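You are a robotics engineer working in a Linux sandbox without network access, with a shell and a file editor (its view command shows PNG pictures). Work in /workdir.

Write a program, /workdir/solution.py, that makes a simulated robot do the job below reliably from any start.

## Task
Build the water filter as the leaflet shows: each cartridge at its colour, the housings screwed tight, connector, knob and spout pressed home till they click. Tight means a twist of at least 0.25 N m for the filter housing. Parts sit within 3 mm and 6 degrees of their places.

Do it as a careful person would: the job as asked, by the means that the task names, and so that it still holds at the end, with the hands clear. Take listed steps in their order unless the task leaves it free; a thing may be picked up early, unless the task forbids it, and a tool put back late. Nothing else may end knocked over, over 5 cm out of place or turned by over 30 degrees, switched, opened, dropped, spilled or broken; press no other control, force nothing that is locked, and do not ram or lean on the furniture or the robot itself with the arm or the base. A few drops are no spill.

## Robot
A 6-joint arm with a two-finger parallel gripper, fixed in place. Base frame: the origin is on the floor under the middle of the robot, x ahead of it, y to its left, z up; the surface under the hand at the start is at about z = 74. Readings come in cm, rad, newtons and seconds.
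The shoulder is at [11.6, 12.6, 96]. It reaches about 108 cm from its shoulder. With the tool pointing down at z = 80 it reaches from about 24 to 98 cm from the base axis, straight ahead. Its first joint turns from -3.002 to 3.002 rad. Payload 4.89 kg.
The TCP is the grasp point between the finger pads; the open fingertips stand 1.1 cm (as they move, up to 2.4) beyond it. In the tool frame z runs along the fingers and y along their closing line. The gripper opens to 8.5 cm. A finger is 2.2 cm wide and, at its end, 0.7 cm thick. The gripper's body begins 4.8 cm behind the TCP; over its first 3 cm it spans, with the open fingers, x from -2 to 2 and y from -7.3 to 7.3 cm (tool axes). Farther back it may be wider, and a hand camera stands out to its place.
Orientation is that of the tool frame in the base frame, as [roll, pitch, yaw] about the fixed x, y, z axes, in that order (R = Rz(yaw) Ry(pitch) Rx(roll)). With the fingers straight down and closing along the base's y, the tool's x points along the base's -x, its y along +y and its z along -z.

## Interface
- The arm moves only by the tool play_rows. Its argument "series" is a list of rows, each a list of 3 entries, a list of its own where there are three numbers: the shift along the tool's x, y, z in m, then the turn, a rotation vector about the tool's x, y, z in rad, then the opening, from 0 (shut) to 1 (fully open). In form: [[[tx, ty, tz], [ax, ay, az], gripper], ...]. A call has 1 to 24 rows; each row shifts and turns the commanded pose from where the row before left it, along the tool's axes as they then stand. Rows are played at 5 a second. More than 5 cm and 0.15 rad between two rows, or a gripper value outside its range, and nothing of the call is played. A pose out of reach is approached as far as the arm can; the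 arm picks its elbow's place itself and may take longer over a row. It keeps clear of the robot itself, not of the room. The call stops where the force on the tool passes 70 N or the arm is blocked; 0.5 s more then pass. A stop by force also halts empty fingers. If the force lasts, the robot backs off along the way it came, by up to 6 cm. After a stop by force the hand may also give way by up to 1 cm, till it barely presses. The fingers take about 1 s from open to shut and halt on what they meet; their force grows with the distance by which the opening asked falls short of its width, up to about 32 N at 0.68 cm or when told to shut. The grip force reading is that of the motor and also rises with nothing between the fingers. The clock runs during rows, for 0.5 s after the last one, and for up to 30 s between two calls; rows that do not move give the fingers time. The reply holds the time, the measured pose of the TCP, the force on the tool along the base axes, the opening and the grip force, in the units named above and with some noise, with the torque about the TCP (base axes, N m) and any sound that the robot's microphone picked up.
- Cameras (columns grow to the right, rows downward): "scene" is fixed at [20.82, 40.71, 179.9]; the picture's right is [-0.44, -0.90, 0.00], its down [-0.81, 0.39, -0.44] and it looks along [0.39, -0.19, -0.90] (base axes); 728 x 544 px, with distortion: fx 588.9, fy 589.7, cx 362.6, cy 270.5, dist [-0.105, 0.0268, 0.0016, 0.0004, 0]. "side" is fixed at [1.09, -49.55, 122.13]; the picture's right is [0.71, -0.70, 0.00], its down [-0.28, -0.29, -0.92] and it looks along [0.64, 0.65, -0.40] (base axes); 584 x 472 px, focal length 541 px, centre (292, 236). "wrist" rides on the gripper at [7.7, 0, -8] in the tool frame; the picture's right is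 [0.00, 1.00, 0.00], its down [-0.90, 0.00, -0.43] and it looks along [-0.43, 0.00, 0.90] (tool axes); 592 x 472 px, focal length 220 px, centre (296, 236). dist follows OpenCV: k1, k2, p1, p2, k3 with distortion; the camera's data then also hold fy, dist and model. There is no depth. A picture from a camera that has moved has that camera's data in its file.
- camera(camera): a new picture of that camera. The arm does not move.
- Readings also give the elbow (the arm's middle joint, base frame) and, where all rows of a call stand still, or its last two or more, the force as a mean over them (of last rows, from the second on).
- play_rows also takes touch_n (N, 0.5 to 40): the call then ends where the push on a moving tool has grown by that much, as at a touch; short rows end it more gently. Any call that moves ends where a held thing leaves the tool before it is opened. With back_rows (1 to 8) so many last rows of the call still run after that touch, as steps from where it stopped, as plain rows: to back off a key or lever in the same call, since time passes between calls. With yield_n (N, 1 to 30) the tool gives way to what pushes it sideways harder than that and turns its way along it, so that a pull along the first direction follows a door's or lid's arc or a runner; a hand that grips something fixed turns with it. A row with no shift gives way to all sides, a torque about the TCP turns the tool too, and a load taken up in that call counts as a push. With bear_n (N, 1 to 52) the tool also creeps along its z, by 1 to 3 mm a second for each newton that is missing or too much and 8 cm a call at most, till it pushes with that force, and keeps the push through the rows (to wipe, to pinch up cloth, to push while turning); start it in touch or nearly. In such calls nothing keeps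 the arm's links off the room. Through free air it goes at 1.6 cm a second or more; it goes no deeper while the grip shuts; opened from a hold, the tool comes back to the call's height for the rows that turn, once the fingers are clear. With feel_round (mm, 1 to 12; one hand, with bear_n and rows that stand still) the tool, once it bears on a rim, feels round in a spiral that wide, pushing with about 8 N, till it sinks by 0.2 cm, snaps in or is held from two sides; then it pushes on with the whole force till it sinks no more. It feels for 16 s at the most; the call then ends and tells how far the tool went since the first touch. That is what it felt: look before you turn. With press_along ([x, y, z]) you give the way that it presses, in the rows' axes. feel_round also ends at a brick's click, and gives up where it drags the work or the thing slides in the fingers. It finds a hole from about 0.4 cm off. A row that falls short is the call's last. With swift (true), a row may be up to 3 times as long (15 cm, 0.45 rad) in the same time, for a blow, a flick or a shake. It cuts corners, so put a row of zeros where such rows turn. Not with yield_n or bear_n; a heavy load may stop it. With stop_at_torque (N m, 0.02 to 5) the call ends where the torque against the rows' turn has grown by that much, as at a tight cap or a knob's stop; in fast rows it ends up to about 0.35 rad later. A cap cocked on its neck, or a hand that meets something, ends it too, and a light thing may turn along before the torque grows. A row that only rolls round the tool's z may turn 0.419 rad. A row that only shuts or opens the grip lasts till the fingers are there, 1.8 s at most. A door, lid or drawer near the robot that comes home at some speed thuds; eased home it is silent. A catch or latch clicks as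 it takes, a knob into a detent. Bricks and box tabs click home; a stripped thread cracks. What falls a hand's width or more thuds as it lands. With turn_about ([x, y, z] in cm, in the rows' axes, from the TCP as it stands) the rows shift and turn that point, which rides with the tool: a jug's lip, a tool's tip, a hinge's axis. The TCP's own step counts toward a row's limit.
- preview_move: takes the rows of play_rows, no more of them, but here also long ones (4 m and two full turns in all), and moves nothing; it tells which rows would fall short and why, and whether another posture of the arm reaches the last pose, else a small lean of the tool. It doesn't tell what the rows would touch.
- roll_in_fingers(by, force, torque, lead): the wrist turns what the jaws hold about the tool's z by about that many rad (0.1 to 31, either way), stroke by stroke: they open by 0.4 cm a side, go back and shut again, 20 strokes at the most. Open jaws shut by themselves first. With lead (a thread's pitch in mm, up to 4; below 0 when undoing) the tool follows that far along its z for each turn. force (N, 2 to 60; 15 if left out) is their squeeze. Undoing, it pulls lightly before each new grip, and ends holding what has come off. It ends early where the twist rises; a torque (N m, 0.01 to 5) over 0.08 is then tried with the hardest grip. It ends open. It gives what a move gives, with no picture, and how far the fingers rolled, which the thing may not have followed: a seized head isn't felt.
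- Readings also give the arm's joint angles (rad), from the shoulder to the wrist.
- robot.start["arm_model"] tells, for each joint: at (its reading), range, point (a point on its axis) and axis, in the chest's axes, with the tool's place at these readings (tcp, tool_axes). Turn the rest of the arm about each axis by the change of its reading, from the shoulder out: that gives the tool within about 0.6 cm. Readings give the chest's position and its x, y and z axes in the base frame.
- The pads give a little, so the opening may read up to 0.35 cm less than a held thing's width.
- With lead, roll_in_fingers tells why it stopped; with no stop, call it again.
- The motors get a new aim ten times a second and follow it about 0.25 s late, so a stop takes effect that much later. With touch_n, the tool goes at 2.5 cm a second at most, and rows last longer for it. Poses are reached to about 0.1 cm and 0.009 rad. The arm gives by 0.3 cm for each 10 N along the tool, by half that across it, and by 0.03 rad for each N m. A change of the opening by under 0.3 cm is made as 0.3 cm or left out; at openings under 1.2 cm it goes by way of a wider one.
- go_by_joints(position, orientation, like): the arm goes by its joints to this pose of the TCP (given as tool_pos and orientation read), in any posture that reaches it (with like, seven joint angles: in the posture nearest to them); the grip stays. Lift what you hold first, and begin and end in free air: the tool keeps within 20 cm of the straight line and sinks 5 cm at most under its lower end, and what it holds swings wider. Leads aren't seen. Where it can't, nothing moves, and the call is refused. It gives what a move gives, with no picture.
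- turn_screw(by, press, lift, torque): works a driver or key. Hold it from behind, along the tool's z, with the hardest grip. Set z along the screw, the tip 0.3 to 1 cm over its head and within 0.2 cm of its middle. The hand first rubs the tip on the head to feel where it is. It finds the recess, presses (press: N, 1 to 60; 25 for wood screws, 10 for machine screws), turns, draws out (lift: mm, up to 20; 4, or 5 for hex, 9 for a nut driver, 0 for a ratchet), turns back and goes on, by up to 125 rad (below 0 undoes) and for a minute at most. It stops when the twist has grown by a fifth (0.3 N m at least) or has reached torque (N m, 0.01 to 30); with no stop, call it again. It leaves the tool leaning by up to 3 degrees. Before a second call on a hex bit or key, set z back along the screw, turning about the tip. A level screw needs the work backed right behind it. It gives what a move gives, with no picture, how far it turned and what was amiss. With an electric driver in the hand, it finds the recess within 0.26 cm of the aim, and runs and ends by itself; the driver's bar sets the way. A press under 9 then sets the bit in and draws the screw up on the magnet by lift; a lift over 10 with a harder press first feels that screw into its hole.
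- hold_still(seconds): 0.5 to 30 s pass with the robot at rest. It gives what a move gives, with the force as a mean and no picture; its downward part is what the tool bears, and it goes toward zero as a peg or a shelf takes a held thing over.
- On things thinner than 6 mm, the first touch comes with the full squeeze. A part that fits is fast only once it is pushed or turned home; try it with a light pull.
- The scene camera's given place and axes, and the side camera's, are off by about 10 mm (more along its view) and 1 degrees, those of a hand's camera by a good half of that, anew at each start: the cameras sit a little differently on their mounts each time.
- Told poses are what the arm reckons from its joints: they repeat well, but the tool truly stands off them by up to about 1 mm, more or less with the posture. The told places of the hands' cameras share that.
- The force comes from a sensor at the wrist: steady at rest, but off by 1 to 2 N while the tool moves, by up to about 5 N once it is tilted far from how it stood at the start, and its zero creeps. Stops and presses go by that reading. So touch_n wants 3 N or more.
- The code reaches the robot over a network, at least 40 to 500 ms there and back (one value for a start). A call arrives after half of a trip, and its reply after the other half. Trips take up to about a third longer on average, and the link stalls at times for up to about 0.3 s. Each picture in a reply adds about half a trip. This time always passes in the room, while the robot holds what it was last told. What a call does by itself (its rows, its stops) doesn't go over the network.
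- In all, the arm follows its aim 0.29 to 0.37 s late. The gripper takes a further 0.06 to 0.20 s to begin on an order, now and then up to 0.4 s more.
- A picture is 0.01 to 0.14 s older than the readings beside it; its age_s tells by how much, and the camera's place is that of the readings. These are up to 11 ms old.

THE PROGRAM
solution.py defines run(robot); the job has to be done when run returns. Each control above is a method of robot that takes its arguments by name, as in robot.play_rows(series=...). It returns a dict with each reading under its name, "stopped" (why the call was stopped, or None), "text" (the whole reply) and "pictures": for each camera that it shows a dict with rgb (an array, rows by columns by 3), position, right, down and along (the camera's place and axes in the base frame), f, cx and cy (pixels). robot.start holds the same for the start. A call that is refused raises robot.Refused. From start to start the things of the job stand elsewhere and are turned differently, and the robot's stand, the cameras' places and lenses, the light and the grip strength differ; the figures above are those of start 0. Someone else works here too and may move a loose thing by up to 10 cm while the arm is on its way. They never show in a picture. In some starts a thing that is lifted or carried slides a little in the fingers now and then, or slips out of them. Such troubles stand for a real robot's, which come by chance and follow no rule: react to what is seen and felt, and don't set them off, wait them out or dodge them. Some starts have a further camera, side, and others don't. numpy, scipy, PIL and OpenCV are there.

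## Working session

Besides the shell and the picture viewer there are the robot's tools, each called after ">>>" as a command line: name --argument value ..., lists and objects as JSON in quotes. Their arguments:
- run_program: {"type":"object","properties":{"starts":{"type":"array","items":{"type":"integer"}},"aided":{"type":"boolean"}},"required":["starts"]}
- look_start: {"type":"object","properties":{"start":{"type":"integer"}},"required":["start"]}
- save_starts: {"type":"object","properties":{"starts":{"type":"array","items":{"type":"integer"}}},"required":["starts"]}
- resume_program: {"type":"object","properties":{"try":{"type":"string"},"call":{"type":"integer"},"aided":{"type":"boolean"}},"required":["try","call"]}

Start 0 reads:
t: 0.0
tool_pos: [55.61, -7.32, 109.66]
orientation: [-3.141, 0.0, -3.14]
contact_force: [0.0, 0.0, 0.0]
wrist_torque: [0.0, 0.0, 0.0]
opening: 8.52
gripper_force: 0.1
joint angles: [-0.417, -0.014, 0.0, 1.705, 1.691, 1.571, -0.419]
elbow: [5.68, 0.87, 138.49]
chest position: [0.02, -0.0, 96.01]
chest axes: [[1.0, 0.0004, 0.0], [-0.0004, 1.0, 0.0], [0.0, 0.0, 1.0]]
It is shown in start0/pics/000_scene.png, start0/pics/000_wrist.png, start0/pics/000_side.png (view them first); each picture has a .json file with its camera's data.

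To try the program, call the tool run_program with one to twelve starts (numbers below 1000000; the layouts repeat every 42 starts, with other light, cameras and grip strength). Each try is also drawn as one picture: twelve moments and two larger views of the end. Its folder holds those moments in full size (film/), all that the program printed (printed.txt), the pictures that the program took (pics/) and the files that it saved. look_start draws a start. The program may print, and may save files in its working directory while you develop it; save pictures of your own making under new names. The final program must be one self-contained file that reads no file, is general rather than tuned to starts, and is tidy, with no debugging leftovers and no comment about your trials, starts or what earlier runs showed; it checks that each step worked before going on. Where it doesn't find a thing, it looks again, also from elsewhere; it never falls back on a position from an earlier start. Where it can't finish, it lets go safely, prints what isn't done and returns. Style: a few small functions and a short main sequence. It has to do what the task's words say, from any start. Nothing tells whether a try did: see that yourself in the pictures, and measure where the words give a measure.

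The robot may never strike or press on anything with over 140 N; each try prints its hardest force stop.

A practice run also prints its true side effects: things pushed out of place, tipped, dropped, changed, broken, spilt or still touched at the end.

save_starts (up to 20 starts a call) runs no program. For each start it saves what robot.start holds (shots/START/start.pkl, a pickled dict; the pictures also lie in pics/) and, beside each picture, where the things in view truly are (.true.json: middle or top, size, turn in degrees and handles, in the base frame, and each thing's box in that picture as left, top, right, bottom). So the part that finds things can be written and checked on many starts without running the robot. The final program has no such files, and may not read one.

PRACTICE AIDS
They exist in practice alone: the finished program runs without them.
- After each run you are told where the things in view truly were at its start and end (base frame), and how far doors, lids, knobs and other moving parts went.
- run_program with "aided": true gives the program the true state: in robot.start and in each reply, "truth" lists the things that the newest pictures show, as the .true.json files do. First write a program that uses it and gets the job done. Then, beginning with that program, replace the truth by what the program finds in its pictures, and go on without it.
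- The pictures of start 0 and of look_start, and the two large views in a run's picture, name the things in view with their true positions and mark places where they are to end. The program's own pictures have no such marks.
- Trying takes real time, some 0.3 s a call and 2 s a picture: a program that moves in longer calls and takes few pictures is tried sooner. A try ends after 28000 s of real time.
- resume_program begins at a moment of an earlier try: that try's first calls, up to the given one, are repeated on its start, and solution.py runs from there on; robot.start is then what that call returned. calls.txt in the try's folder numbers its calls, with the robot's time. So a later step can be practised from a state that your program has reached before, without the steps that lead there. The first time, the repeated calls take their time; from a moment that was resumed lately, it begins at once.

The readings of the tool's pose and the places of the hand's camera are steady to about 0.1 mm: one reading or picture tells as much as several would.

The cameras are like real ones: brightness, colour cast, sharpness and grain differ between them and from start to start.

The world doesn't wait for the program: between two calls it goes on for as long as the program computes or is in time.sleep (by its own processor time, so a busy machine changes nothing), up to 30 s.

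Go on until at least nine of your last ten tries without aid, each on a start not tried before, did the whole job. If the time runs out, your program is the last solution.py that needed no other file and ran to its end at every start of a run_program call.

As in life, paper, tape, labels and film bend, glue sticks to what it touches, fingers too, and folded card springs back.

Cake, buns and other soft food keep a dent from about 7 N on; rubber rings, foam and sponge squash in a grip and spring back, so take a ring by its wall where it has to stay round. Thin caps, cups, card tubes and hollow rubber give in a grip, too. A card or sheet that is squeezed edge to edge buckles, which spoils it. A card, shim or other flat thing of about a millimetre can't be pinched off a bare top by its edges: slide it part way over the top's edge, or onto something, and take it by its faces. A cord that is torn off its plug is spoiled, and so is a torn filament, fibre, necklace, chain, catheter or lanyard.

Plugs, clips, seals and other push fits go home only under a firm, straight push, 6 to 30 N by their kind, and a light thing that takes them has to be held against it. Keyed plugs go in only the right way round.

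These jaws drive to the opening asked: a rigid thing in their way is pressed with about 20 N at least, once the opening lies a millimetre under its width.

```bash
cd /workdir; ls -laR . | head -50; for f in start0/pics/*.json; do echo $f; cat $f; echo; done; nproc; free -g; python3 -c "import cv2, scipy, numpy, sys; print(cv2.__version__, scipy.__version__, numpy.__version__, sys.version)"; pip list 2>/dev/null
```

```text
.:
total 16
drwxr-xr-x  4 agent agent 4096 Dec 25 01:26 .
drwxr-xr-x 22 root  root  4096 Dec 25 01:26 ..
drwxr-xr-x  2 agent agent 4096 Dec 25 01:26 pics
drwxr-xr-x  3 agent agent 4096 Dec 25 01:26 start0

./pics:
total 8
drwxr-xr-x 2 agent agent 4096 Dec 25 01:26 .
drwxr-xr-x 4 agent agent 4096 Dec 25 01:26 ..

./start0:
total 12
drwxr-xr-x 3 agent agent 4096 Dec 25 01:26 .
drwxr-xr-x 4 agent agent 4096 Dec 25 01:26 ..
drwxr-xr-x 2 agent agent 4096 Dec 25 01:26 pics

./start0/pics:
total 1192
drwxr-xr-x 2 agent agent   4096 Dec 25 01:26 .
drwxr-xr-x 3 agent agent   4096 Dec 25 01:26 ..
-rw-r--r-- 1 agent agent    271 Jan  1  1970 000_scene.json
-rw-r--r-- 1 agent agent 481039 Jan  1  1970 000_scene.png
-rw-r--r-- 1 agent agent    195 Jan  1  1970 000_side.json
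-rw-r--r-- 1 agent agent 359817 Jan  1  1970 000_side.png
-rw-r--r-- 1 agent agent    193 Jan  1  1970 000_wrist.json
-rw-r--r-- 1 agent agent 353639 Jan  1  1970 000_wrist.png
start0/pics/000_scene.json
{"position": [20.82, 40.71, 179.9], "right": [-0.4374, -0.8993, 0.0], "down": [-0.809, 0.3935, -0.4367], "along": [0.3927, -0.191, -0.8996], "f": 588.9, "cx": 362.6, "cy": 270.5, "fy": 589.7, "dist": [-0.105, 0.0268, 0.0016, 0.0004, 0], "model": "radial", "age_s": 0.109}
start0/pics/000_side.json
{"position": [1.09, -49.55, 122.13], "right": [0.7143, -0.6998, 0.0], "down": [-0.2823, -0.2881, -0.915], "along": [0.6404, 0.6536, -0.4034], "f": 540.6, "cx": 292.0, "cy": 236.0, "age_s": 0.062}
start0/pics/000_wrist.json
{"position": [48.02, -7.28, 117.68], "right": [-0.0013, 1.0, 0.0007], "down": [0.9015, 0.0009, 0.4327], "along": [0.4327, 0.0012, -0.9015], "f": 219.7, "cx": 296.0, "cy": 236.0, "age_s": 0.034}
2
               total        used        free      shared  buff/cache   available
Mem:               3           0           3           0           0           3
Swap:              0           0           0
4.12.0 1.16.1 2.3.5 3.13.15 (main, Aug  5 2026, 12:25:43) [GCC 15.3.0]
```

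View /workdir/start0/pics/000_scene.png

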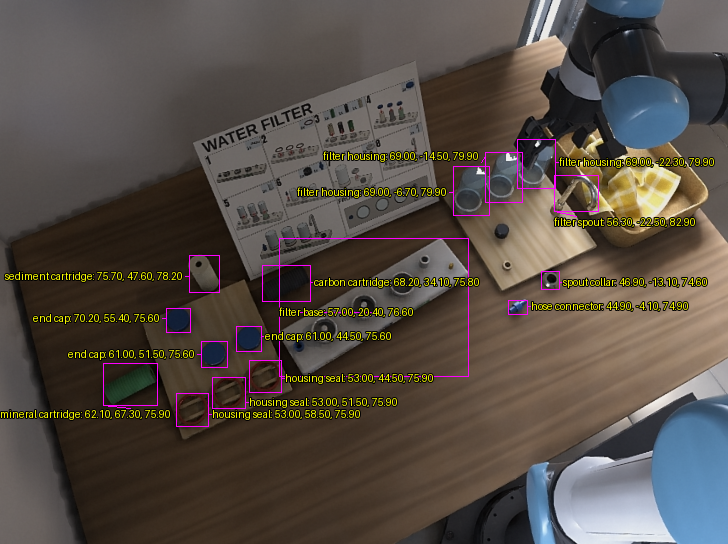

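View /workdir/start0/pics/000_wrist.png

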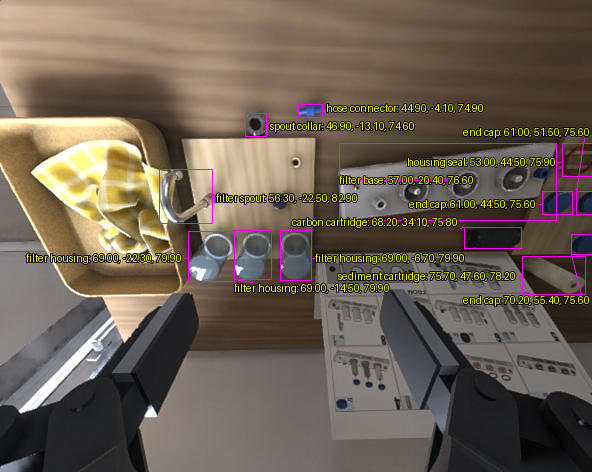

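View /workdir/start0/pics/000_side.png

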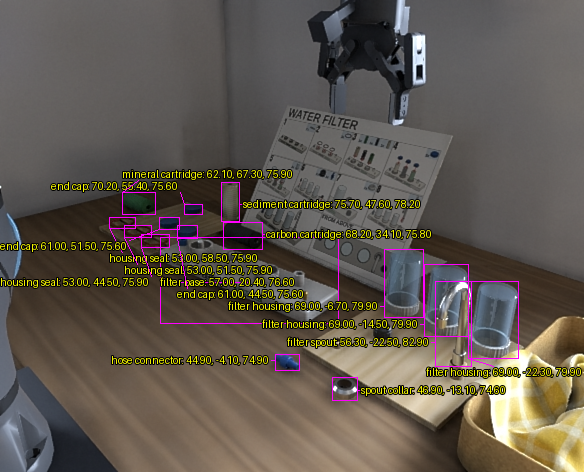

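>>> save_starts --starts '[0,1,2,3,4,5,6,7,8,9,10,11,12,13,14,15,16,17,18,19]'

```text
shots/0: start.pkl, pics/000_scene.true.json, pics/000_wrist.true.json, pics/000_side.true.json
shots/1: start.pkl, pics/000_scene.true.json, pics/000_wrist.true.json, pics/000_side.true.json
shots/2: start.pkl, pics/000_scene.true.json, pics/000_wrist.true.json, pics/000_side.true.json
shots/3: start.pkl, pics/000_scene.true.json, pics/000_wrist.true.json, pics/000_side.true.json
shots/4: start.pkl, pics/000_scene.true.json, pics/000_wrist.true.json, pics/000_side.true.json
shots/5: start.pkl, pics/000_scene.true.json, pics/000_wrist.true.json, pics/000_side.true.json
shots/6: start.pkl, pics/000_scene.true.json, pics/000_wrist.true.json, pics/000_side.true.json
shots/7: start.pkl, pics/000_scene.true.json, pics/000_wrist.true.json, pics/000_side.true.json
shots/8: start.pkl, pics/000_scene.true.json, pics/000_wrist.true.json, pics/000_side.true.json
shots/9: start.pkl, pics/000_scene.true.json, pics/000_wrist.true.json, pics/000_side.true.json
shots/10: start.pkl, pics/000_scene.true.json, pics/000_wrist.true.json, pics/000_side.true.json
shots/11: start.pkl, pics/000_scene.true.json, pics/000_wrist.true.json, pics/000_side.true.json
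shots/12: start.pkl, pics/000_scene.true.json, pics/000_wrist.true.json, pics/000_side.true.json
shots/13: start.pkl, pics/000_scene.true.json, pics/000_wrist.true.json, pics/000_side.true.json
shots/14: start.pkl, pics/000_scene.true.json, pics/000_wrist.true.json, pics/000_side.true.json
shots/15: start.pkl, pics/000_scene.true.json, pics/000_wrist.true.json, pics/000_side.true.json
shots/16: start.pkl, pics/000_scene.true.json, pics/000_wrist.true.json, pics/000_side.true.json
shots/17: start.pkl, pics/000_scene.true.json, pics/000_wrist.true.json, pics/000_side.true.json
shots/18: start.pkl, pics/000_scene.true.json, pics/000_wrist.true.json, pics/000_side.true.json
shots/19: start.pkl, pics/000_scene.true.json, pics/000_wrist.true.json, pics/000_side.true.json
```

>>> look_start --start 1

```text
t: 0.0
tool_pos: [35.99, 27.94, 108.2]
orientation: [3.141, 0.0, -3.142]
contact_force: [0.0, 0.0, 0.0]
wrist_torque: [0.0, 0.0, 0.0]
opening: 8.53
gripper_force: 0.0
joint angles: [0.417, -0.241, 0.0, 1.937, 1.695, 1.571, 0.415]
elbow: [-3.61, -3.51, 137.29]
chest position: [0.0, 0.0, 95.98]
chest axes: [[1.0, 0.0, 0.0], [0.0, 1.0, 0.0], [0.0, 0.0, 1.0]]
pictures: runs/002_start1/pics/000_scene.png, runs/002_start1/pics/000_wrist.png, runs/002_start1/pics/000_side.png
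```

```bash
cd /workdir; ls -R shots/0; cat shots/0/pics/000_scene.true.json; echo; python3 -c "
import pickle
d=pickle.load(open('shots/0/start.pkl','rb'))
for k,v in d.items():
    if k=='pictures':
        for c,p in v.items(): print(c,{a:(b if a!='rgb' else b.shape) for a,b in p.items()})
    else: print(k,':',v)
"
```

```text
shots/0:
pics
start.pkl

shots/0/pics:
000_scene.json
000_scene.png
000_scene.true.json
000_side.json
000_side.png
000_side.true.json
000_wrist.json
000_wrist.png
000_wrist.true.json
{"time_s": 0.0, "things": [{"name": "filter base", "centre": [57.0, 20.4, 76.6], "size": [37.0, 9.5, 5.2], "yaw": -83.0, "tilt": 0, "foot_top_z": [74.0, 79.2], "box": [279, 238, 468, 376]}, {"name": "housing seal", "centre": [53.0, 58.5, 75.9], "size": [5.5, 5.5, 0.4], "yaw": -90.0, "tilt": 0, "foot_top_z": [75.7, 76.1], "box": [176, 393, 208, 426]}, {"name": "sediment cartridge", "centre": [75.7, 47.6, 78.2], "size": [3.7, 3.7, 8.5], "yaw": -158.0, "tilt": 0, "foot_top_z": [74.0, 82.5], "box": [189, 255, 219, 292]}, {"name": "end cap", "centre": [70.2, 55.4, 75.6], "size": [4.4, 4.4, 1.2], "yaw": 102.0, "tilt": 0, "foot_top_z": [75.0, 76.2], "box": [166, 308, 190, 332]}, {"name": "housing seal", "centre": [53.0, 51.5, 75.9], "size": [5.5, 5.5, 0.4], "yaw": -90.0, "tilt": 0, "foot_top_z": [75.7, 76.1], "box": [212, 377, 245, 408]}, {"name": "carbon cartridge", "centre": [68.2, 34.1, 75.8], "size": [3.7, 3.7, 8.5], "yaw": 93.0, "tilt": 90, "foot_top_z": [74.0, 77.7], "box": [262, 265, 310, 301]}, {"name": "end cap", "centre": [61.0, 51.5, 75.6], "size": [4.4, 4.4, 1.2], "yaw": -90.0, "tilt": 0, "foot_top_z": [75.0, 76.2], "box": [201, 341, 227, 367]}, {"name": "housing seal", "centre": [53.0, 44.5, 75.9], "size": [5.5, 5.5, 0.4], "yaw": -90.0, "tilt": 0, "foot_top_z":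 [75.7, 76.1], "box": [249, 360, 281, 392]}, {"name": "mineral cartridge", "centre": [62.1, 67.3, 75.9], "size": [3.7, 3.7, 8.5], "yaw": -176.0, "tilt": 90, "foot_top_z": [73.4, 78.4], "box": [103, 363, 157, 405]}, {"name": "end cap", "centre": [61.0, 44.5, 75.6], "size": [4.4, 4.4, 1.2], "yaw": -90.0, "tilt": 0, "foot_top_z": [75.0, 76.2], "box": [236, 326, 261, 351]}, {"name": "spout collar", "centre": [46.9, -13.1, 74.6], "size": [3.3, 3.3, 1.2], "yaw": 42.0, "tilt": 0, "foot_top_z": [74.0, 75.2], "box": [541, 271, 559, 289]}, {"name": "filter housing", "centre": [69.0, -6.7, 79.9], "size": [5.6, 5.6, 9.8], "yaw": -90.0, "tilt": 0, "foot_top_z": [75.0, 84.8], "box": [453, 166, 489, 215]}, {"name": "filter housing", "centre": [69.0, -14.5, 79.9], "size": [5.6, 5.6, 9.8], "yaw": -90.0, "tilt": 0, "foot_top_z": [75.0, 84.8], "box": [485, 152, 522, 202]}, {"name": "filter housing", "centre": [69.0, -22.3, 79.9], "size": [5.6, 5.6, 9.8], "yaw": -90.0, "tilt": 0, "foot_top_z": [75.0, 84.8], "box": [517, 139, 555, 188]}, {"name": "hose connector", "centre": [44.9, -4.1, 74.9], "size": [1.8, 1.8, 3.9], "yaw": -83.0, "tilt": 90, "foot_top_z": [74.0, 75.8], "box": [508, 300, 527, 314]}, {"name": "filter spout", "centre": [56.3, -22.5, 82.9], "size": [1.6, 7.2, 16.1], "yaw": -90.0, "tilt": 4, "foot_top_z": [74.6, 91.1], "box": [554, 175, 598, 211]}]}
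stopped : None
text : t: 0.0
tool_pos: [55.61, -7.32, 109.66]
orientation: [-3.141, 0.0, -3.14]
contact_force: [0.0, 0.0, 0.0]
wrist_torque: [0.0, 0.0, 0.0]
opening: 8.52
gripper_force: 0.1
joint angles: [-0.417, -0.014, 0.0, 1.705, 1.691, 1.571, -0.419]
elbow: [5.68, 0.87, 138.49]
chest position: [0.02, -0.0, 96.01]
chest axes: [[1.0, 0.0004, 0.0], [-0.0004, 1.0, 0.0], [0.0, 0.0, 1.0]]
t : 0.0
tool_pos : [55.61, -7.32, 109.66]
orientation : [-3.141, 0.0, -3.14]
contact_force : [0.0, 0.0, 0.0]
wrist_torque : [0.0, 0.0, 0.0]
opening : 8.52
gripper_force : 0.1
joint angles : [-0.417, -0.014, 0.0, 1.705, 1.691, 1.571, -0.419]
elbow : [5.68, 0.87, 138.49]
chest position : [0.02, -0.0, 96.01]
chest axes : [[1.0, 0.0004, 0.0], [-0.0004, 1.0, 0.0], [0.0, 0.0, 1.0]]
scene {'position': array([ 20.82,  40.71, 179.9 ]), 'right': array([-0.4374, -0.8993,  0.    ]), 'down': array([-0.809 ,  0.3935, -0.4367]), 'along': array([ 0.3927, -0.191 , -0.8996]), 'f': 588.9, 'cx': 362.6, 'cy': 270.5, 'fy': 589.7, 'dist': array([-0.105 ,  0.0268,  0.0016,  0.0004,  0.    ]), 'model': 'radial', 'age_s': 0.109, 'rgb': (544, 728, 3)}
wrist {'position': array([ 48.02,  -7.28, 117.68]), 'right': array([-1.3e-03,  1.0e+00,  7.0e-04]), 'down': array([9.015e-01, 9.000e-04, 4.327e-01]), 'along': array([ 0.4327,  0.0012, -0.9015]), 'f': 219.7, 'cx': 296.0, 'cy': 236.0, 'age_s': 0.034, 'rgb': (472, 592, 3)}
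side {'position': array([  1.09, -49.55, 122.13]), 'right': array([ 0.7143, -0.6998,  0.    ]), 'down': array([-0.2823, -0.2881, -0.915 ]), 'along': array([ 0.6404,  0.6536, -0.4034]), 'f': 540.6, 'cx': 292.0, 'cy': 236.0, 'age_s': 0.062, 'rgb': (472, 584, 3)}
arm_model : {'at': [-0.41731, -0.01484, 0.0, 1.70431, 1.69053, 1.5708, -0.41836], 'range': [[-2.96706, 2.96706], [-1.65806, 1.95477], [0.0, 0.0], [0.03491, 2.86234], [-1.15192, 4.76475], [-2.96706, 2.96706], [-3.05433, 3.05433]], 'point': [[6.0, 0.0, 0.0], [11.59, 12.62, 0.0], [11.59, 12.62, 0.0], [5.71, 0.89, 42.5], [41.29, -14.88, 37.85], [46.44, -3.27, 37.85], [55.59, -7.33, 27.86]], 'axis': [[0.0, 0.0, 1.0], [0.4053, 0.9142, 0.0], [0.0, 0.0, 0.0], [0.4053, 0.9142, 0.0], [-0.4053, -0.9142, 0.0], [-0.9142, 0.4053, -0.001], [0.0009, -0.0004, -1.0]], 'slides': [False, False, False, False, False, False, False], 'tcp': [55.6, -7.34, 13.65], 'tool_axes': [[-1.0, -0.001, -0.0009], [-0.001, 1.0, -0.0004], [0.0009, -0.0004, -1.0]]}
```

View /workdir/runs/002_start1/pics/000_scene.png

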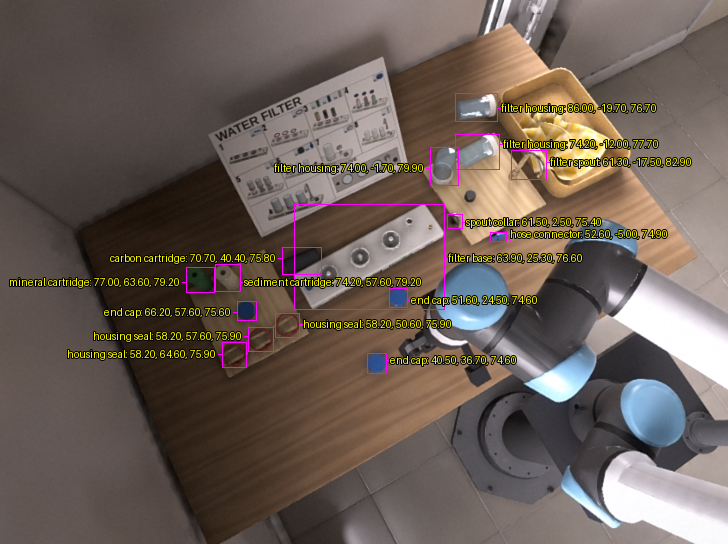

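>>> save_starts --starts '[20,21,22,23,24,25,26,27,28,29,30,31,32,33,34,35,36,37,38,39]'

```text
shots/20: start.pkl, pics/000_scene.true.json, pics/000_wrist.true.json, pics/000_side.true.json
shots/21: start.pkl, pics/000_scene.true.json, pics/000_wrist.true.json, pics/000_side.true.json
shots/22: start.pkl, pics/000_scene.true.json, pics/000_wrist.true.json, pics/000_side.true.json
shots/23: start.pkl, pics/000_scene.true.json, pics/000_wrist.true.json, pics/000_side.true.json
shots/24: start.pkl, pics/000_scene.true.json, pics/000_wrist.true.json, pics/000_side.true.json
shots/25: start.pkl, pics/000_scene.true.json, pics/000_wrist.true.json, pics/000_side.true.json
shots/26: start.pkl, pics/000_scene.true.json, pics/000_wrist.true.json, pics/000_side.true.json
shots/27: start.pkl, pics/000_scene.true.json, pics/000_wrist.true.json, pics/000_side.true.json
shots/28: start.pkl, pics/000_scene.true.json, pics/000_wrist.true.json, pics/000_side.true.json
shots/29: start.pkl, pics/000_scene.true.json, pics/000_wrist.true.json, pics/000_side.true.json
shots/30: start.pkl, pics/000_scene.true.json, pics/000_wrist.true.json, pics/000_side.true.json
shots/31: start.pkl, pics/000_scene.true.json, pics/000_wrist.true.json, pics/000_side.true.json
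shots/32: start.pkl, pics/000_scene.true.json, pics/000_wrist.true.json, pics/000_side.true.json
shots/33: start.pkl, pics/000_scene.true.json, pics/000_wrist.true.json, pics/000_side.true.json
shots/34: start.pkl, pics/000_scene.true.json, pics/000_wrist.true.json, pics/000_side.true.json
shots/35: start.pkl, pics/000_scene.true.json, pics/000_wrist.true.json, pics/000_side.true.json
shots/36: start.pkl, pics/000_scene.true.json, pics/000_wrist.true.json, pics/000_side.true.json
shots/37: start.pkl, pics/000_scene.true.json, pics/000_wrist.true.json, pics/000_side.true.json
shots/38: start.pkl, pics/000_scene.true.json, pics/000_wrist.true.json, pics/000_side.true.json
shots/39: start.pkl, pics/000_scene.true.json, pics/000_wrist.true.json, pics/000_side.true.json
```

```bash
cd /workdir; cat > tab.py <<'E'
import json,pickle,sys,glob
for s in range(int(sys.argv[1]),int(sys.argv[2])):
    d=pickle.load(open(f'shots/{s}/start.pkl','rb'))
    things={}
    for c in ['scene','wrist','side']:
        try: t=json.load(open(f'shots/{s}/pics/000_{c}.true.json'))
        except: continue
        for x in t['things']:
            things[(x['name'],tuple(x['centre']))]=x
    print('== start',s,d['tool_pos'],list(d['pictures']),d['chest position'], d['pictures']['scene']['position'])
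    for k in sorted(things):
        x=things[k]
        print('   ',x['name'][:18].ljust(18),x['centre'],x['yaw'],x['tilt'],x['foot_top_z'], x['size'] if x['name'] not in('housing seal','end cap') else '', {a:b for a,b in x.items() if a not in('name','centre','yaw','tilt','foot_top_z','size','box')} or '')
E
python3 tab.py 0 8
```

```text
== start 0 [55.61, -7.32, 109.66] ['scene', 'wrist', 'side'] [0.02, -0.0, 96.01] [ 20.82  40.71 179.9 ]
    carbon cartridge   [68.2, 34.1, 75.8] 93.0 90 [74.0, 77.7] [3.7, 3.7, 8.5] 
    end cap            [61.0, 44.5, 75.6] -90.0 0 [75.0, 76.2]  
    end cap            [61.0, 51.5, 75.6] -90.0 0 [75.0, 76.2]  
    end cap            [70.2, 55.4, 75.6] 102.0 0 [75.0, 76.2]  
    filter base        [57.0, 20.4, 76.6] -83.0 0 [74.0, 79.2] [37.0, 9.5, 5.2] 
    filter housing     [69.0, -22.3, 79.9] -90.0 0 [75.0, 84.8] [5.6, 5.6, 9.8] 
    filter housing     [69.0, -14.5, 79.9] -90.0 0 [75.0, 84.8] [5.6, 5.6, 9.8] 
    filter housing     [69.0, -6.7, 79.9] -90.0 0 [75.0, 84.8] [5.6, 5.6, 9.8] 
    filter spout       [56.3, -22.5, 82.9] -90.0 4 [74.6, 91.1] [1.6, 7.2, 16.1] 
    hose connector     [44.9, -4.1, 74.9] -83.0 90 [74.0, 75.8] [1.8, 1.8, 3.9] 
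    housing seal       [53.0, 44.5, 75.9] -90.0 0 [75.7, 76.1]  
    housing seal       [53.0, 51.5, 75.9] -90.0 0 [75.7, 76.1]  
    housing seal       [53.0, 58.5, 75.9] -90.0 0 [75.7, 76.1]  
    mineral cartridge  [62.1, 67.3, 75.9] -176.0 90 [73.4, 78.4] [3.7, 3.7, 8.5] 
    sediment cartridge [75.7, 47.6, 78.2] -158.0 0 [74.0, 82.5] [3.7, 3.7, 8.5] 
    spout collar       [46.9, -13.1, 74.6] 42.0 0 [74.0, 75.2] [3.3, 3.3, 1.2] 
== start 1 [35.99, 27.94, 108.2] ['scene', 'wrist', 'side'] [0.0, 0.0, 95.98] [ 28.09  44.19 191.38]
    carbon cartridge   [70.7, 40.4, 75.8] -6.0 90 [74.0, 77.7] [3.7, 3.7, 8.5] 
    end cap            [40.5, 36.7, 74.6] -66.0 0 [74.0, 75.2]  
    end cap            [51.6, 24.5, 74.6] -113.0 0 [74.0, 75.2]  
    end cap            [66.2, 57.6, 75.6] -90.0 0 [75.0, 76.2]  
    filter base        [63.9, 25.3, 76.6] -89.0 0 [74.0, 79.2] [37.0, 9.5, 5.2] 
    filter housing     [74.0, -1.7, 79.9] -90.0 0 [75.0, 84.8] [5.6, 5.6, 9.8] 
    filter housing     [74.2, -12.0, 77.7] 89.0 91 [74.9, 80.6] [5.6, 5.6, 9.8] 
    filter housing     [86.0, -19.7, 76.7] 72.0 91 [73.9, 79.6] [5.6, 5.6, 9.8] 
    filter spout       [61.3, -17.5, 82.9] -90.0 4 [74.6, 91.1] [1.6, 7.2, 16.1] 
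    hose connector     [52.6, -5.0, 74.9] 171.0 90 [73.6, 76.1] [1.8, 1.8, 3.9] 
    housing seal       [58.2, 50.6, 75.9] -90.0 0 [75.7, 76.1]  
    housing seal       [58.2, 57.6, 75.9] -90.0 0 [75.7, 76.1]  
    housing seal       [58.2, 64.6, 75.9] -90.0 0 [75.7, 76.1]  
    mineral cartridge  [77.0, 63.6, 79.2] -54.0 0 [75.0, 83.5] [3.7, 3.7, 8.5] 
    sediment cartridge [74.2, 57.6, 79.2] -90.0 0 [75.0, 83.5] [3.7, 3.7, 8.5] 
    spout collar       [61.5, 2.5, 75.4] 100.0 32 [73.9, 76.9] [3.3, 3.3, 1.2] 
== start 2 [49.89, 22.0, 103.09] ['scene', 'wrist', 'side'] [-0.0, 0.01, 96.0] [ 81.25  39.32 221.13]
    carbon cartridge   [68.9, 29.9, 75.9] 179.0 90 [73.9, 77.9] [3.7, 3.7, 8.5] 
    end cap            [34.2, 36.1, 74.6] 138.0 0 [74.0, 75.2]  
    end cap            [61.0, 46.5, 75.6] -90.0 0 [75.0, 76.2]  
    end cap            [65.9, 65.3, 74.6] 77.0 0 [74.0, 75.2]  
    filter base        [59.6, 13.3, 76.6] -91.0 0 [74.0, 79.2] [37.0, 9.5, 5.2] 
    filter housing     [67.1, -10.8, 77.7] -13.0 91 [74.9, 80.6] [5.6, 5.6, 9.8] 
    filter housing     [69.0, -27.3, 79.9] -90.0 0 [75.0, 84.8] [5.6, 5.6, 9.8] 
    filter housing     [69.0, -19.5, 79.9] -90.0 0 [75.0, 84.8] [5.6, 5.6, 9.8] 
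    filter spout       [56.3, -27.5, 82.9] -90.0 4 [74.6, 91.1] [1.6, 7.2, 16.1] 
    hose connector     [43.1, -6.8, 74.9] 178.0 90 [74.0, 75.8] [1.8, 1.8, 3.9] 
    housing seal       [53.0, 39.5, 75.9] -90.0 0 [75.7, 76.1]  
    housing seal       [53.0, 46.5, 75.9] -90.0 0 [75.7, 76.1]  
    housing seal       [53.0, 53.5, 75.9] -90.0 0 [75.7, 76.1]  
    mineral cartridge  [66.7, 45.8, 79.2] -89.0 0 [75.0, 83.5] [3.7, 3.7, 8.5] 
    sediment cartridge [77.1, 42.7, 78.2] -161.0 0 [74.0, 82.5] [3.7, 3.7, 8.5] 
    spout collar       [48.0, -13.8, 75.2] -14.0 23 [73.9, 76.5] [3.3, 3.3, 1.2] 
== start 3 [28.93, 55.5, 101.03] ['scene', 'wrist', 'side'] [0.01, -0.0, 96.01] [ 23.18  50.52 188.82]
    carbon cartridge   [69.4, 45.7, 79.2] -91.0 0 [75.0, 83.5] [3.7, 3.7, 8.5] 
    end cap            [39.6, 51.5, 74.6] 157.0 0 [74.0, 75.2]  
    end cap            [61.5, 46.6, 75.6] 24.0 0 [75.0, 76.2]  
    end cap            [61.6, 52.9, 75.6] -91.0 0 [75.0, 76.2]  
    filter base        [57.3, 19.5, 76.6] -81.0 0 [74.0, 79.2] [37.0, 9.5, 5.2] 
    filter housing     [69.0, -22.3, 79.9] -90.0 0 [75.0, 84.8] [5.6, 5.6, 9.8] 
    filter housing     [69.0, -14.5, 79.9] -90.0 0 [75.0, 84.8] [5.6, 5.6, 9.8] 
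    filter housing     [69.0, -6.7, 79.9] -90.0 0 [75.0, 84.8] [5.6, 5.6, 9.8] 
    filter spout       [56.3, -22.5, 82.9] -90.0 4 [74.6, 91.1] [1.6, 7.2, 16.1] 
    hose connector     [46.6, -11.3, 74.9] -79.0 90 [74.0, 75.8] [1.8, 1.8, 3.9] 
    housing seal       [53.4, 46.0, 75.9] -91.0 0 [75.7, 76.1]  
    housing seal       [53.6, 53.0, 75.9] -91.0 0 [75.7, 76.1]  
    housing seal       [53.7, 60.0, 75.9] -91.0 0 [75.7, 76.1]  
    mineral cartridge  [71.8, 70.7, 75.8] 180.0 90 [74.0, 77.7] [3.7, 3.7, 8.5] 
    sediment cartridge [68.8, 54.8, 79.2] 82.0 0 [75.0, 83.5] [3.7, 3.7, 8.5] 
    spout collar       [48.3, -17.6, 75.3] 159.0 28 [73.8, 76.8] [3.3, 3.3, 1.2] 
== start 4 [44.97, 33.47, 101.32] ['scene', 'wrist', 'side'] [-0.01, 0.01, 95.99] [ 58.37  35.34 188.34]
    carbon cartridge   [67.2, 60.6, 79.2] 98.0 0 [75.0, 83.5] [3.7, 3.7, 8.5] 
    end cap            [44.0, 73.6, 74.6] -161.0 0 [74.0, 75.2]  
    end cap            [61.0, 61.5, 75.6] -90.0 0 [75.0, 76.2]  
    end cap            [67.5, 70.1, 75.6] 37.0 0 [75.0, 76.2]  
    filter base        [61.6, 29.7, 76.6] -101.0 0 [74.0, 79.2] [37.0, 9.5, 5.2] 
    filter housing     [69.0, -12.3, 79.9] -90.0 0 [75.0, 84.8] [5.6, 5.6, 9.8] 
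    filter housing     [69.0, -4.5, 79.9] -90.0 0 [75.0, 84.8] [5.6, 5.6, 9.8] 
    filter housing     [69.0, 3.3, 79.9] -90.0 0 [75.0, 84.8] [5.6, 5.6, 9.8] 
    filter spout       [56.3, -12.5, 82.9] -90.0 4 [74.6, 91.1] [1.6, 7.2, 16.1] 
    hose connector     [47.5, 2.1, 74.9] -170.0 90 [73.6, 76.1] [1.8, 1.8, 3.9] 
    housing seal       [53.0, 54.5, 75.9] -90.0 0 [75.7, 76.1]  
    housing seal       [53.0, 61.5, 75.9] -90.0 0 [75.7, 76.1]  
    housing seal       [53.0, 68.5, 75.9] -90.0 0 [75.7, 76.1]  
    mineral cartridge  [64.5, 77.3, 78.2] 114.0 0 [74.0, 82.5] [3.7, 3.7, 8.5] 
    sediment cartridge [79.7, 62.5, 75.9] -93.0 90 [73.7, 78.1] [3.7, 3.7, 8.5] 
    spout collar       [38.2, -10.8, 74.6] 76.0 0 [74.0, 75.2] [3.3, 3.3, 1.2] 
== start 5 [37.75, 23.41, 102.17] ['scene', 'wrist', 'side'] [0.01, -0.01, 95.99] [ 29.68   5.59 183.08]
    carbon cartridge   [66.0, 50.0, 79.2] 149.0 0 [75.0, 83.5] [3.7, 3.7, 8.5] 
    end cap            [42.4, 48.8, 74.6] -147.0 0 [74.0, 75.2]  
    end cap            [48.5, 23.8, 74.6] 132.0 0 [74.0, 75.2]  
    end cap            [61.0, 56.5, 75.6] -90.0 0 [75.0, 76.2]  
    filter base        [59.3, 25.6, 76.6] -94.0 0 [74.0, 79.2] [37.0, 9.5, 5.2] 
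    filter housing     [68.0, -8.4, 77.7] 150.0 91 [74.9, 80.6] [5.6, 5.6, 9.8] 
    filter housing     [69.0, -17.3, 79.9] -90.0 0 [75.0, 84.8] [5.6, 5.6, 9.8] 
    filter housing     [69.0, -1.7, 79.9] -90.0 0 [75.0, 84.8] [5.6, 5.6, 9.8] 
    filter spout       [56.3, -17.5, 82.9] -90.0 4 [74.6, 91.1] [1.6, 7.2, 16.1] 
    hose connector     [47.1, -3.7, 74.9] 136.0 90 [73.6, 76.1] [1.8, 1.8, 3.9] 
    housing seal       [53.0, 49.5, 75.9] -90.0 0 [75.7, 76.1]  
    housing seal       [53.0, 56.5, 75.9] -90.0 0 [75.7, 76.1]  
    housing seal       [53.0, 63.5, 75.9] -90.0 0 [75.7, 76.1]  
    mineral cartridge  [71.1, 69.6, 78.2] -164.0 0 [74.0, 82.5] [3.7, 3.7, 8.5] 
    sediment cartridge [72.2, 56.0, 79.2] -90.0 0 [75.0, 83.5] [3.7, 3.7, 8.5] 
    spout collar       [80.9, -7.1, 74.6] 77.0 0 [74.0, 75.2] [3.3, 3.3, 1.2] 
== start 6 [56.24, -25.76, 108.8] ['scene', 'wrist', 'side'] [0.01, -0.0, 95.99] [ 18.27  20.16 186.73]
    carbon cartridge   [66.3, 35.8, 79.2] 37.0 0 [75.0, 83.5] [3.7, 3.7, 8.5] 
    end cap            [57.6, 61.8, 74.6] 58.0 0 [74.0, 75.2]  
    end cap            [60.8, 42.6, 75.6] -90.0 0 [75.0, 76.2]  
    end cap            [76.0, 36.4, 74.6] 91.0 0 [74.0, 75.2]  
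    filter base        [56.8, 10.2, 76.6] -96.0 0 [74.0, 79.2] [37.0, 9.5, 5.2] 
    filter housing     [67.0, -15.4, 77.7] 90.0 92 [74.7, 80.7] [5.6, 5.6, 9.8] 
    filter housing     [68.7, -28.8, 77.7] 65.0 91 [74.9, 80.6] [5.6, 5.6, 9.8] 
    filter housing     [78.7, -31.9, 76.7] -107.0 91 [73.9, 79.6] [5.6, 5.6, 9.8] 
    filter spout       [56.3, -32.5, 82.9] -90.0 4 [74.6, 91.1] [1.6, 7.2, 16.1] 
    hose connector     [44.1, -24.2, 74.9] 37.0 90 [73.6, 76.2] [1.8, 1.8, 3.9] 
    housing seal       [52.7, 49.5, 75.9] -90.0 0 [75.7, 76.1]  
    housing seal       [52.8, 35.5, 75.9] -90.0 0 [75.7, 76.1]  
    housing seal       [52.8, 42.5, 75.9] -90.0 0 [75.7, 76.1]  
    mineral cartridge  [62.6, 50.8, 79.2] 162.0 0 [75.0, 83.5] [3.7, 3.7, 8.5] 
    sediment cartridge [74.8, 46.3, 78.2] 79.0 0 [74.0, 82.5] [3.7, 3.7, 8.5] 
    spout collar       [48.2, -31.5, 75.3] 9.0 25 [73.9, 76.6] [3.3, 3.3, 1.2] 
== start 7 [64.18, 5.01, 100.56] ['scene', 'wrist', 'side'] [-0.0, 0.0, 96.0] [ 70.46  14.98 224.38]
    carbon cartridge   [71.8, 45.2, 79.2] -59.0 0 [75.0, 83.5] [3.7, 3.7, 8.5] 
    end cap            [46.8, 29.6, 74.6] -17.0 0 [74.0, 75.2]  
    end cap            [61.0, 51.5, 75.6] -90.0 0 [75.0, 76.2]  
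    end cap            [62.4, 62.7, 75.4] -134.0 22 [73.6, 77.1]  
    filter base        [59.3, 20.3, 76.6] -95.0 0 [74.0, 79.2] [37.0, 9.5, 5.2] 
    filter housing     [69.0, -14.5, 79.9] -90.0 0 [75.0, 84.8] [5.6, 5.6, 9.8] 
    filter housing     [69.0, -6.7, 79.9] -90.0 0 [75.0, 84.8] [5.6, 5.6, 9.8] 
    filter housing     [77.2, -17.1, 76.7] 81.0 91 [73.9, 79.6] [5.6, 5.6, 9.8] 
    filter spout       [56.3, -22.5, 82.9] -90.0 4 [74.6, 91.1] [1.6, 7.2, 16.1] 
    hose connector     [50.8, -4.4, 75.9] -179.0 90 [75.0, 76.8] [1.8, 1.8, 3.9] 
    housing seal       [53.0, 44.5, 75.9] -90.0 0 [75.7, 76.1]  
    housing seal       [53.0, 51.5, 75.9] -90.0 0 [75.7, 76.1]  
    housing seal       [53.0, 58.5, 75.9] -90.0 0 [75.7, 76.1]  
    mineral cartridge  [75.8, 64.7, 78.2] -141.0 0 [74.0, 82.5] [3.7, 3.7, 8.5] 
    sediment cartridge [71.5, 51.6, 79.2] 156.0 0 [75.0, 83.5] [3.7, 3.7, 8.5] 
    spout collar       [49.4, -17.6, 75.6] -25.0 0 [75.0, 76.2] [3.3, 3.3, 1.2] 
```

```bash
cd /workdir; python3 -c "
import pickle,cv2,numpy as np
for g in range(0,40,6):
    ims=[]
    for s in range(g,min(g+6,40)):
        d=pickle.load(open(f'shots/{s}/start.pkl','rb'))
        im=d['pictures']['scene']['rgb'][:,:,::-1].copy()
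        im=cv2.resize(im,(728,544))
        cv2.putText(im,str(s),(10,30),0,1,(0,255,255),2)
        ims.append(im)
    while len(ims)<6: ims.append(ims[0]*0)
    cv2.imwrite(f'pics/sheet{g}.png',np.vstack([np.hstack(ims[i:i+2]) for i in (0,2,4)]))
"
```

```text
(no output)
```

View /workdir/pics/sheet0.png

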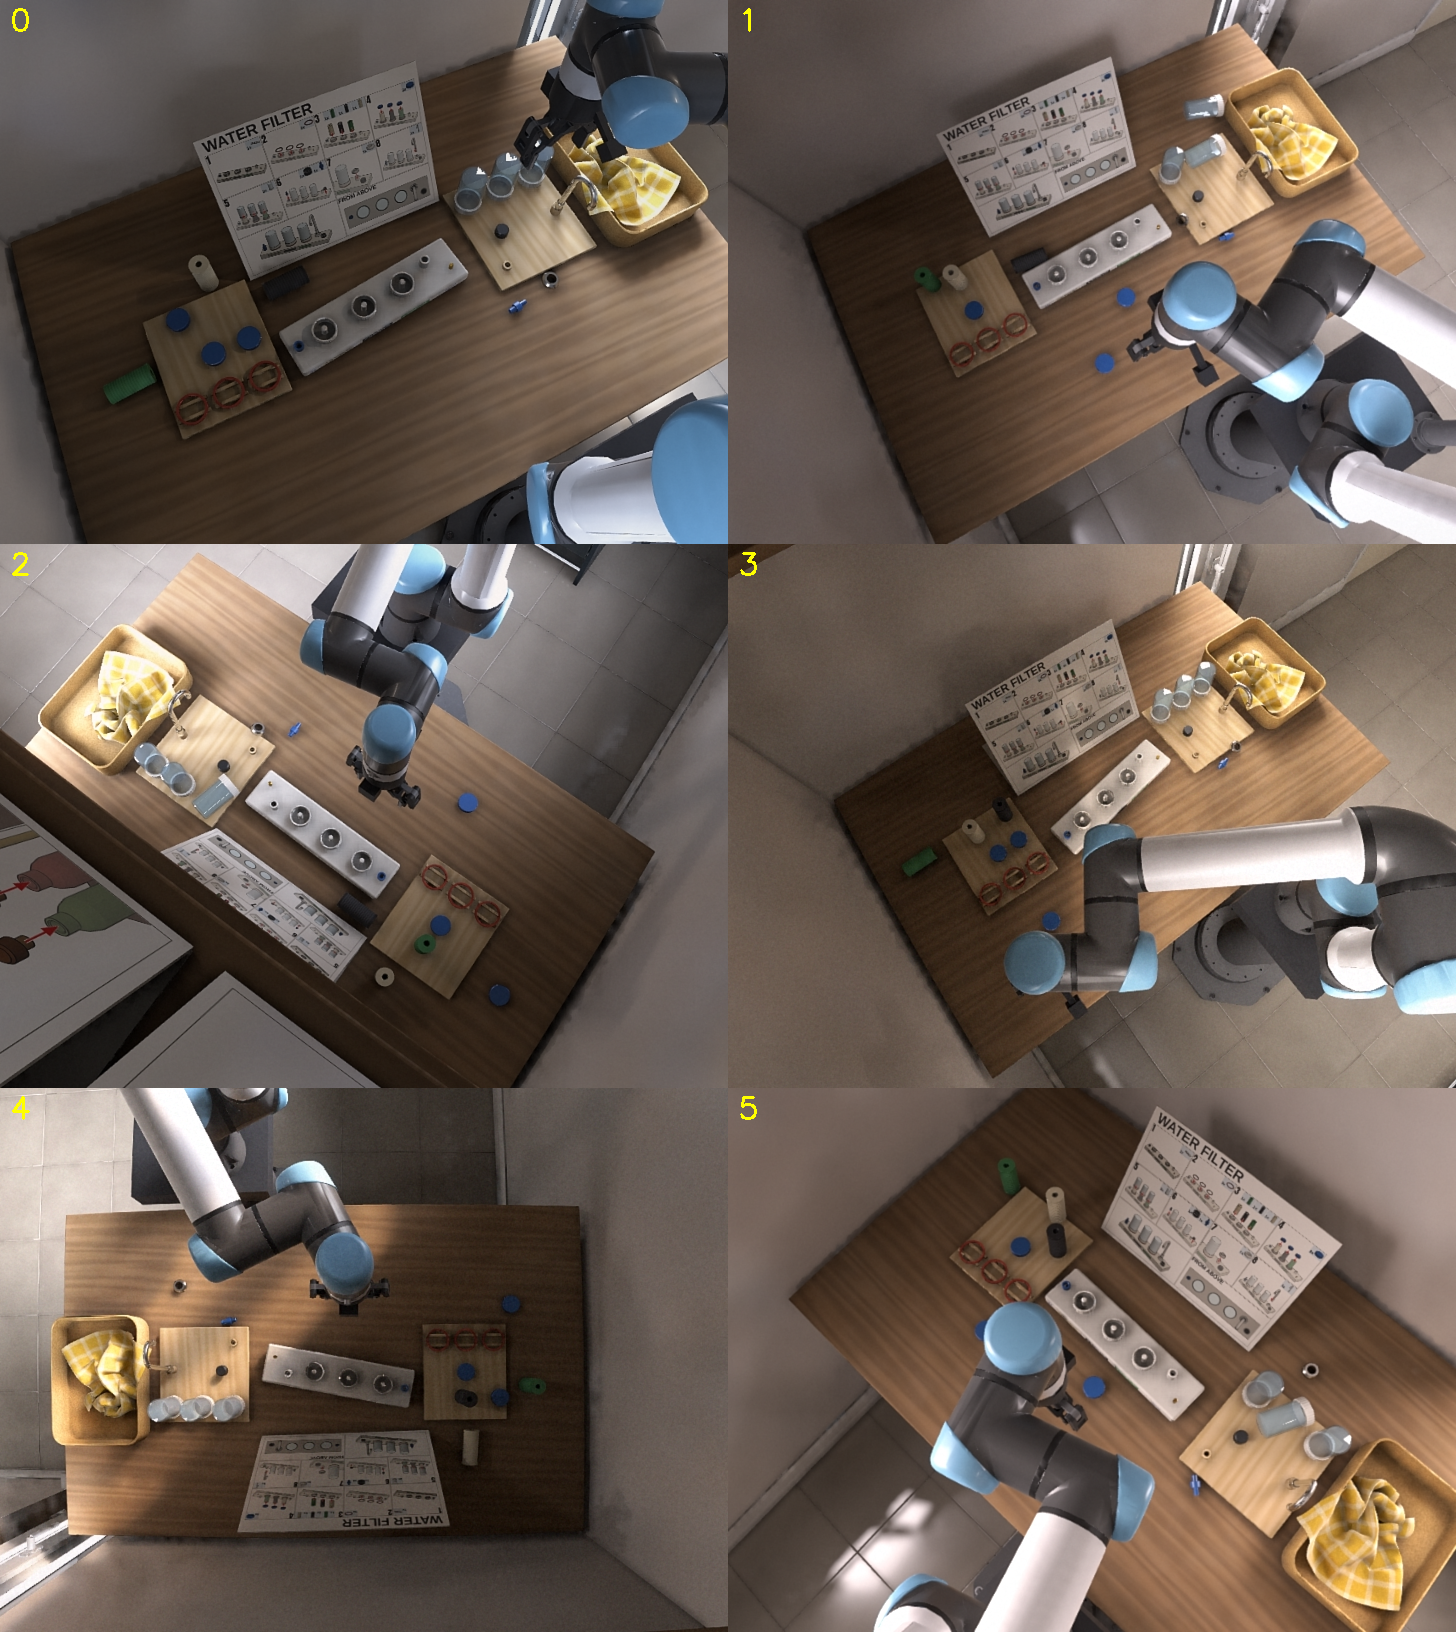

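>>> save_starts --starts '[40,41,42,43,44,84,85,1000,1001,5000]'

```text
shots/40: start.pkl, pics/000_scene.true.json, pics/000_wrist.true.json, pics/000_side.true.json
shots/41: start.pkl, pics/000_scene.true.json, pics/000_wrist.true.json, pics/000_side.true.json
shots/42: start.pkl, pics/000_scene.true.json, pics/000_wrist.true.json, pics/000_side.true.json
shots/43: start.pkl, pics/000_scene.true.json, pics/000_wrist.true.json, pics/000_side.true.json
shots/44: start.pkl, pics/000_scene.true.json, pics/000_wrist.true.json, pics/000_side.true.json
shots/84: start.pkl, pics/000_scene.true.json, pics/000_wrist.true.json, pics/000_side.true.json
shots/85: start.pkl, pics/000_scene.true.json, pics/000_wrist.true.json, pics/000_side.true.json
shots/1000: start.pkl, pics/000_scene.true.json, pics/000_wrist.true.json, pics/000_side.true.json
shots/1001: start.pkl, pics/000_scene.true.json, pics/000_wrist.true.json, pics/000_side.true.json
shots/5000: start.pkl, pics/000_scene.true.json, pics/000_wrist.true.json, pics/000_side.true.json
```

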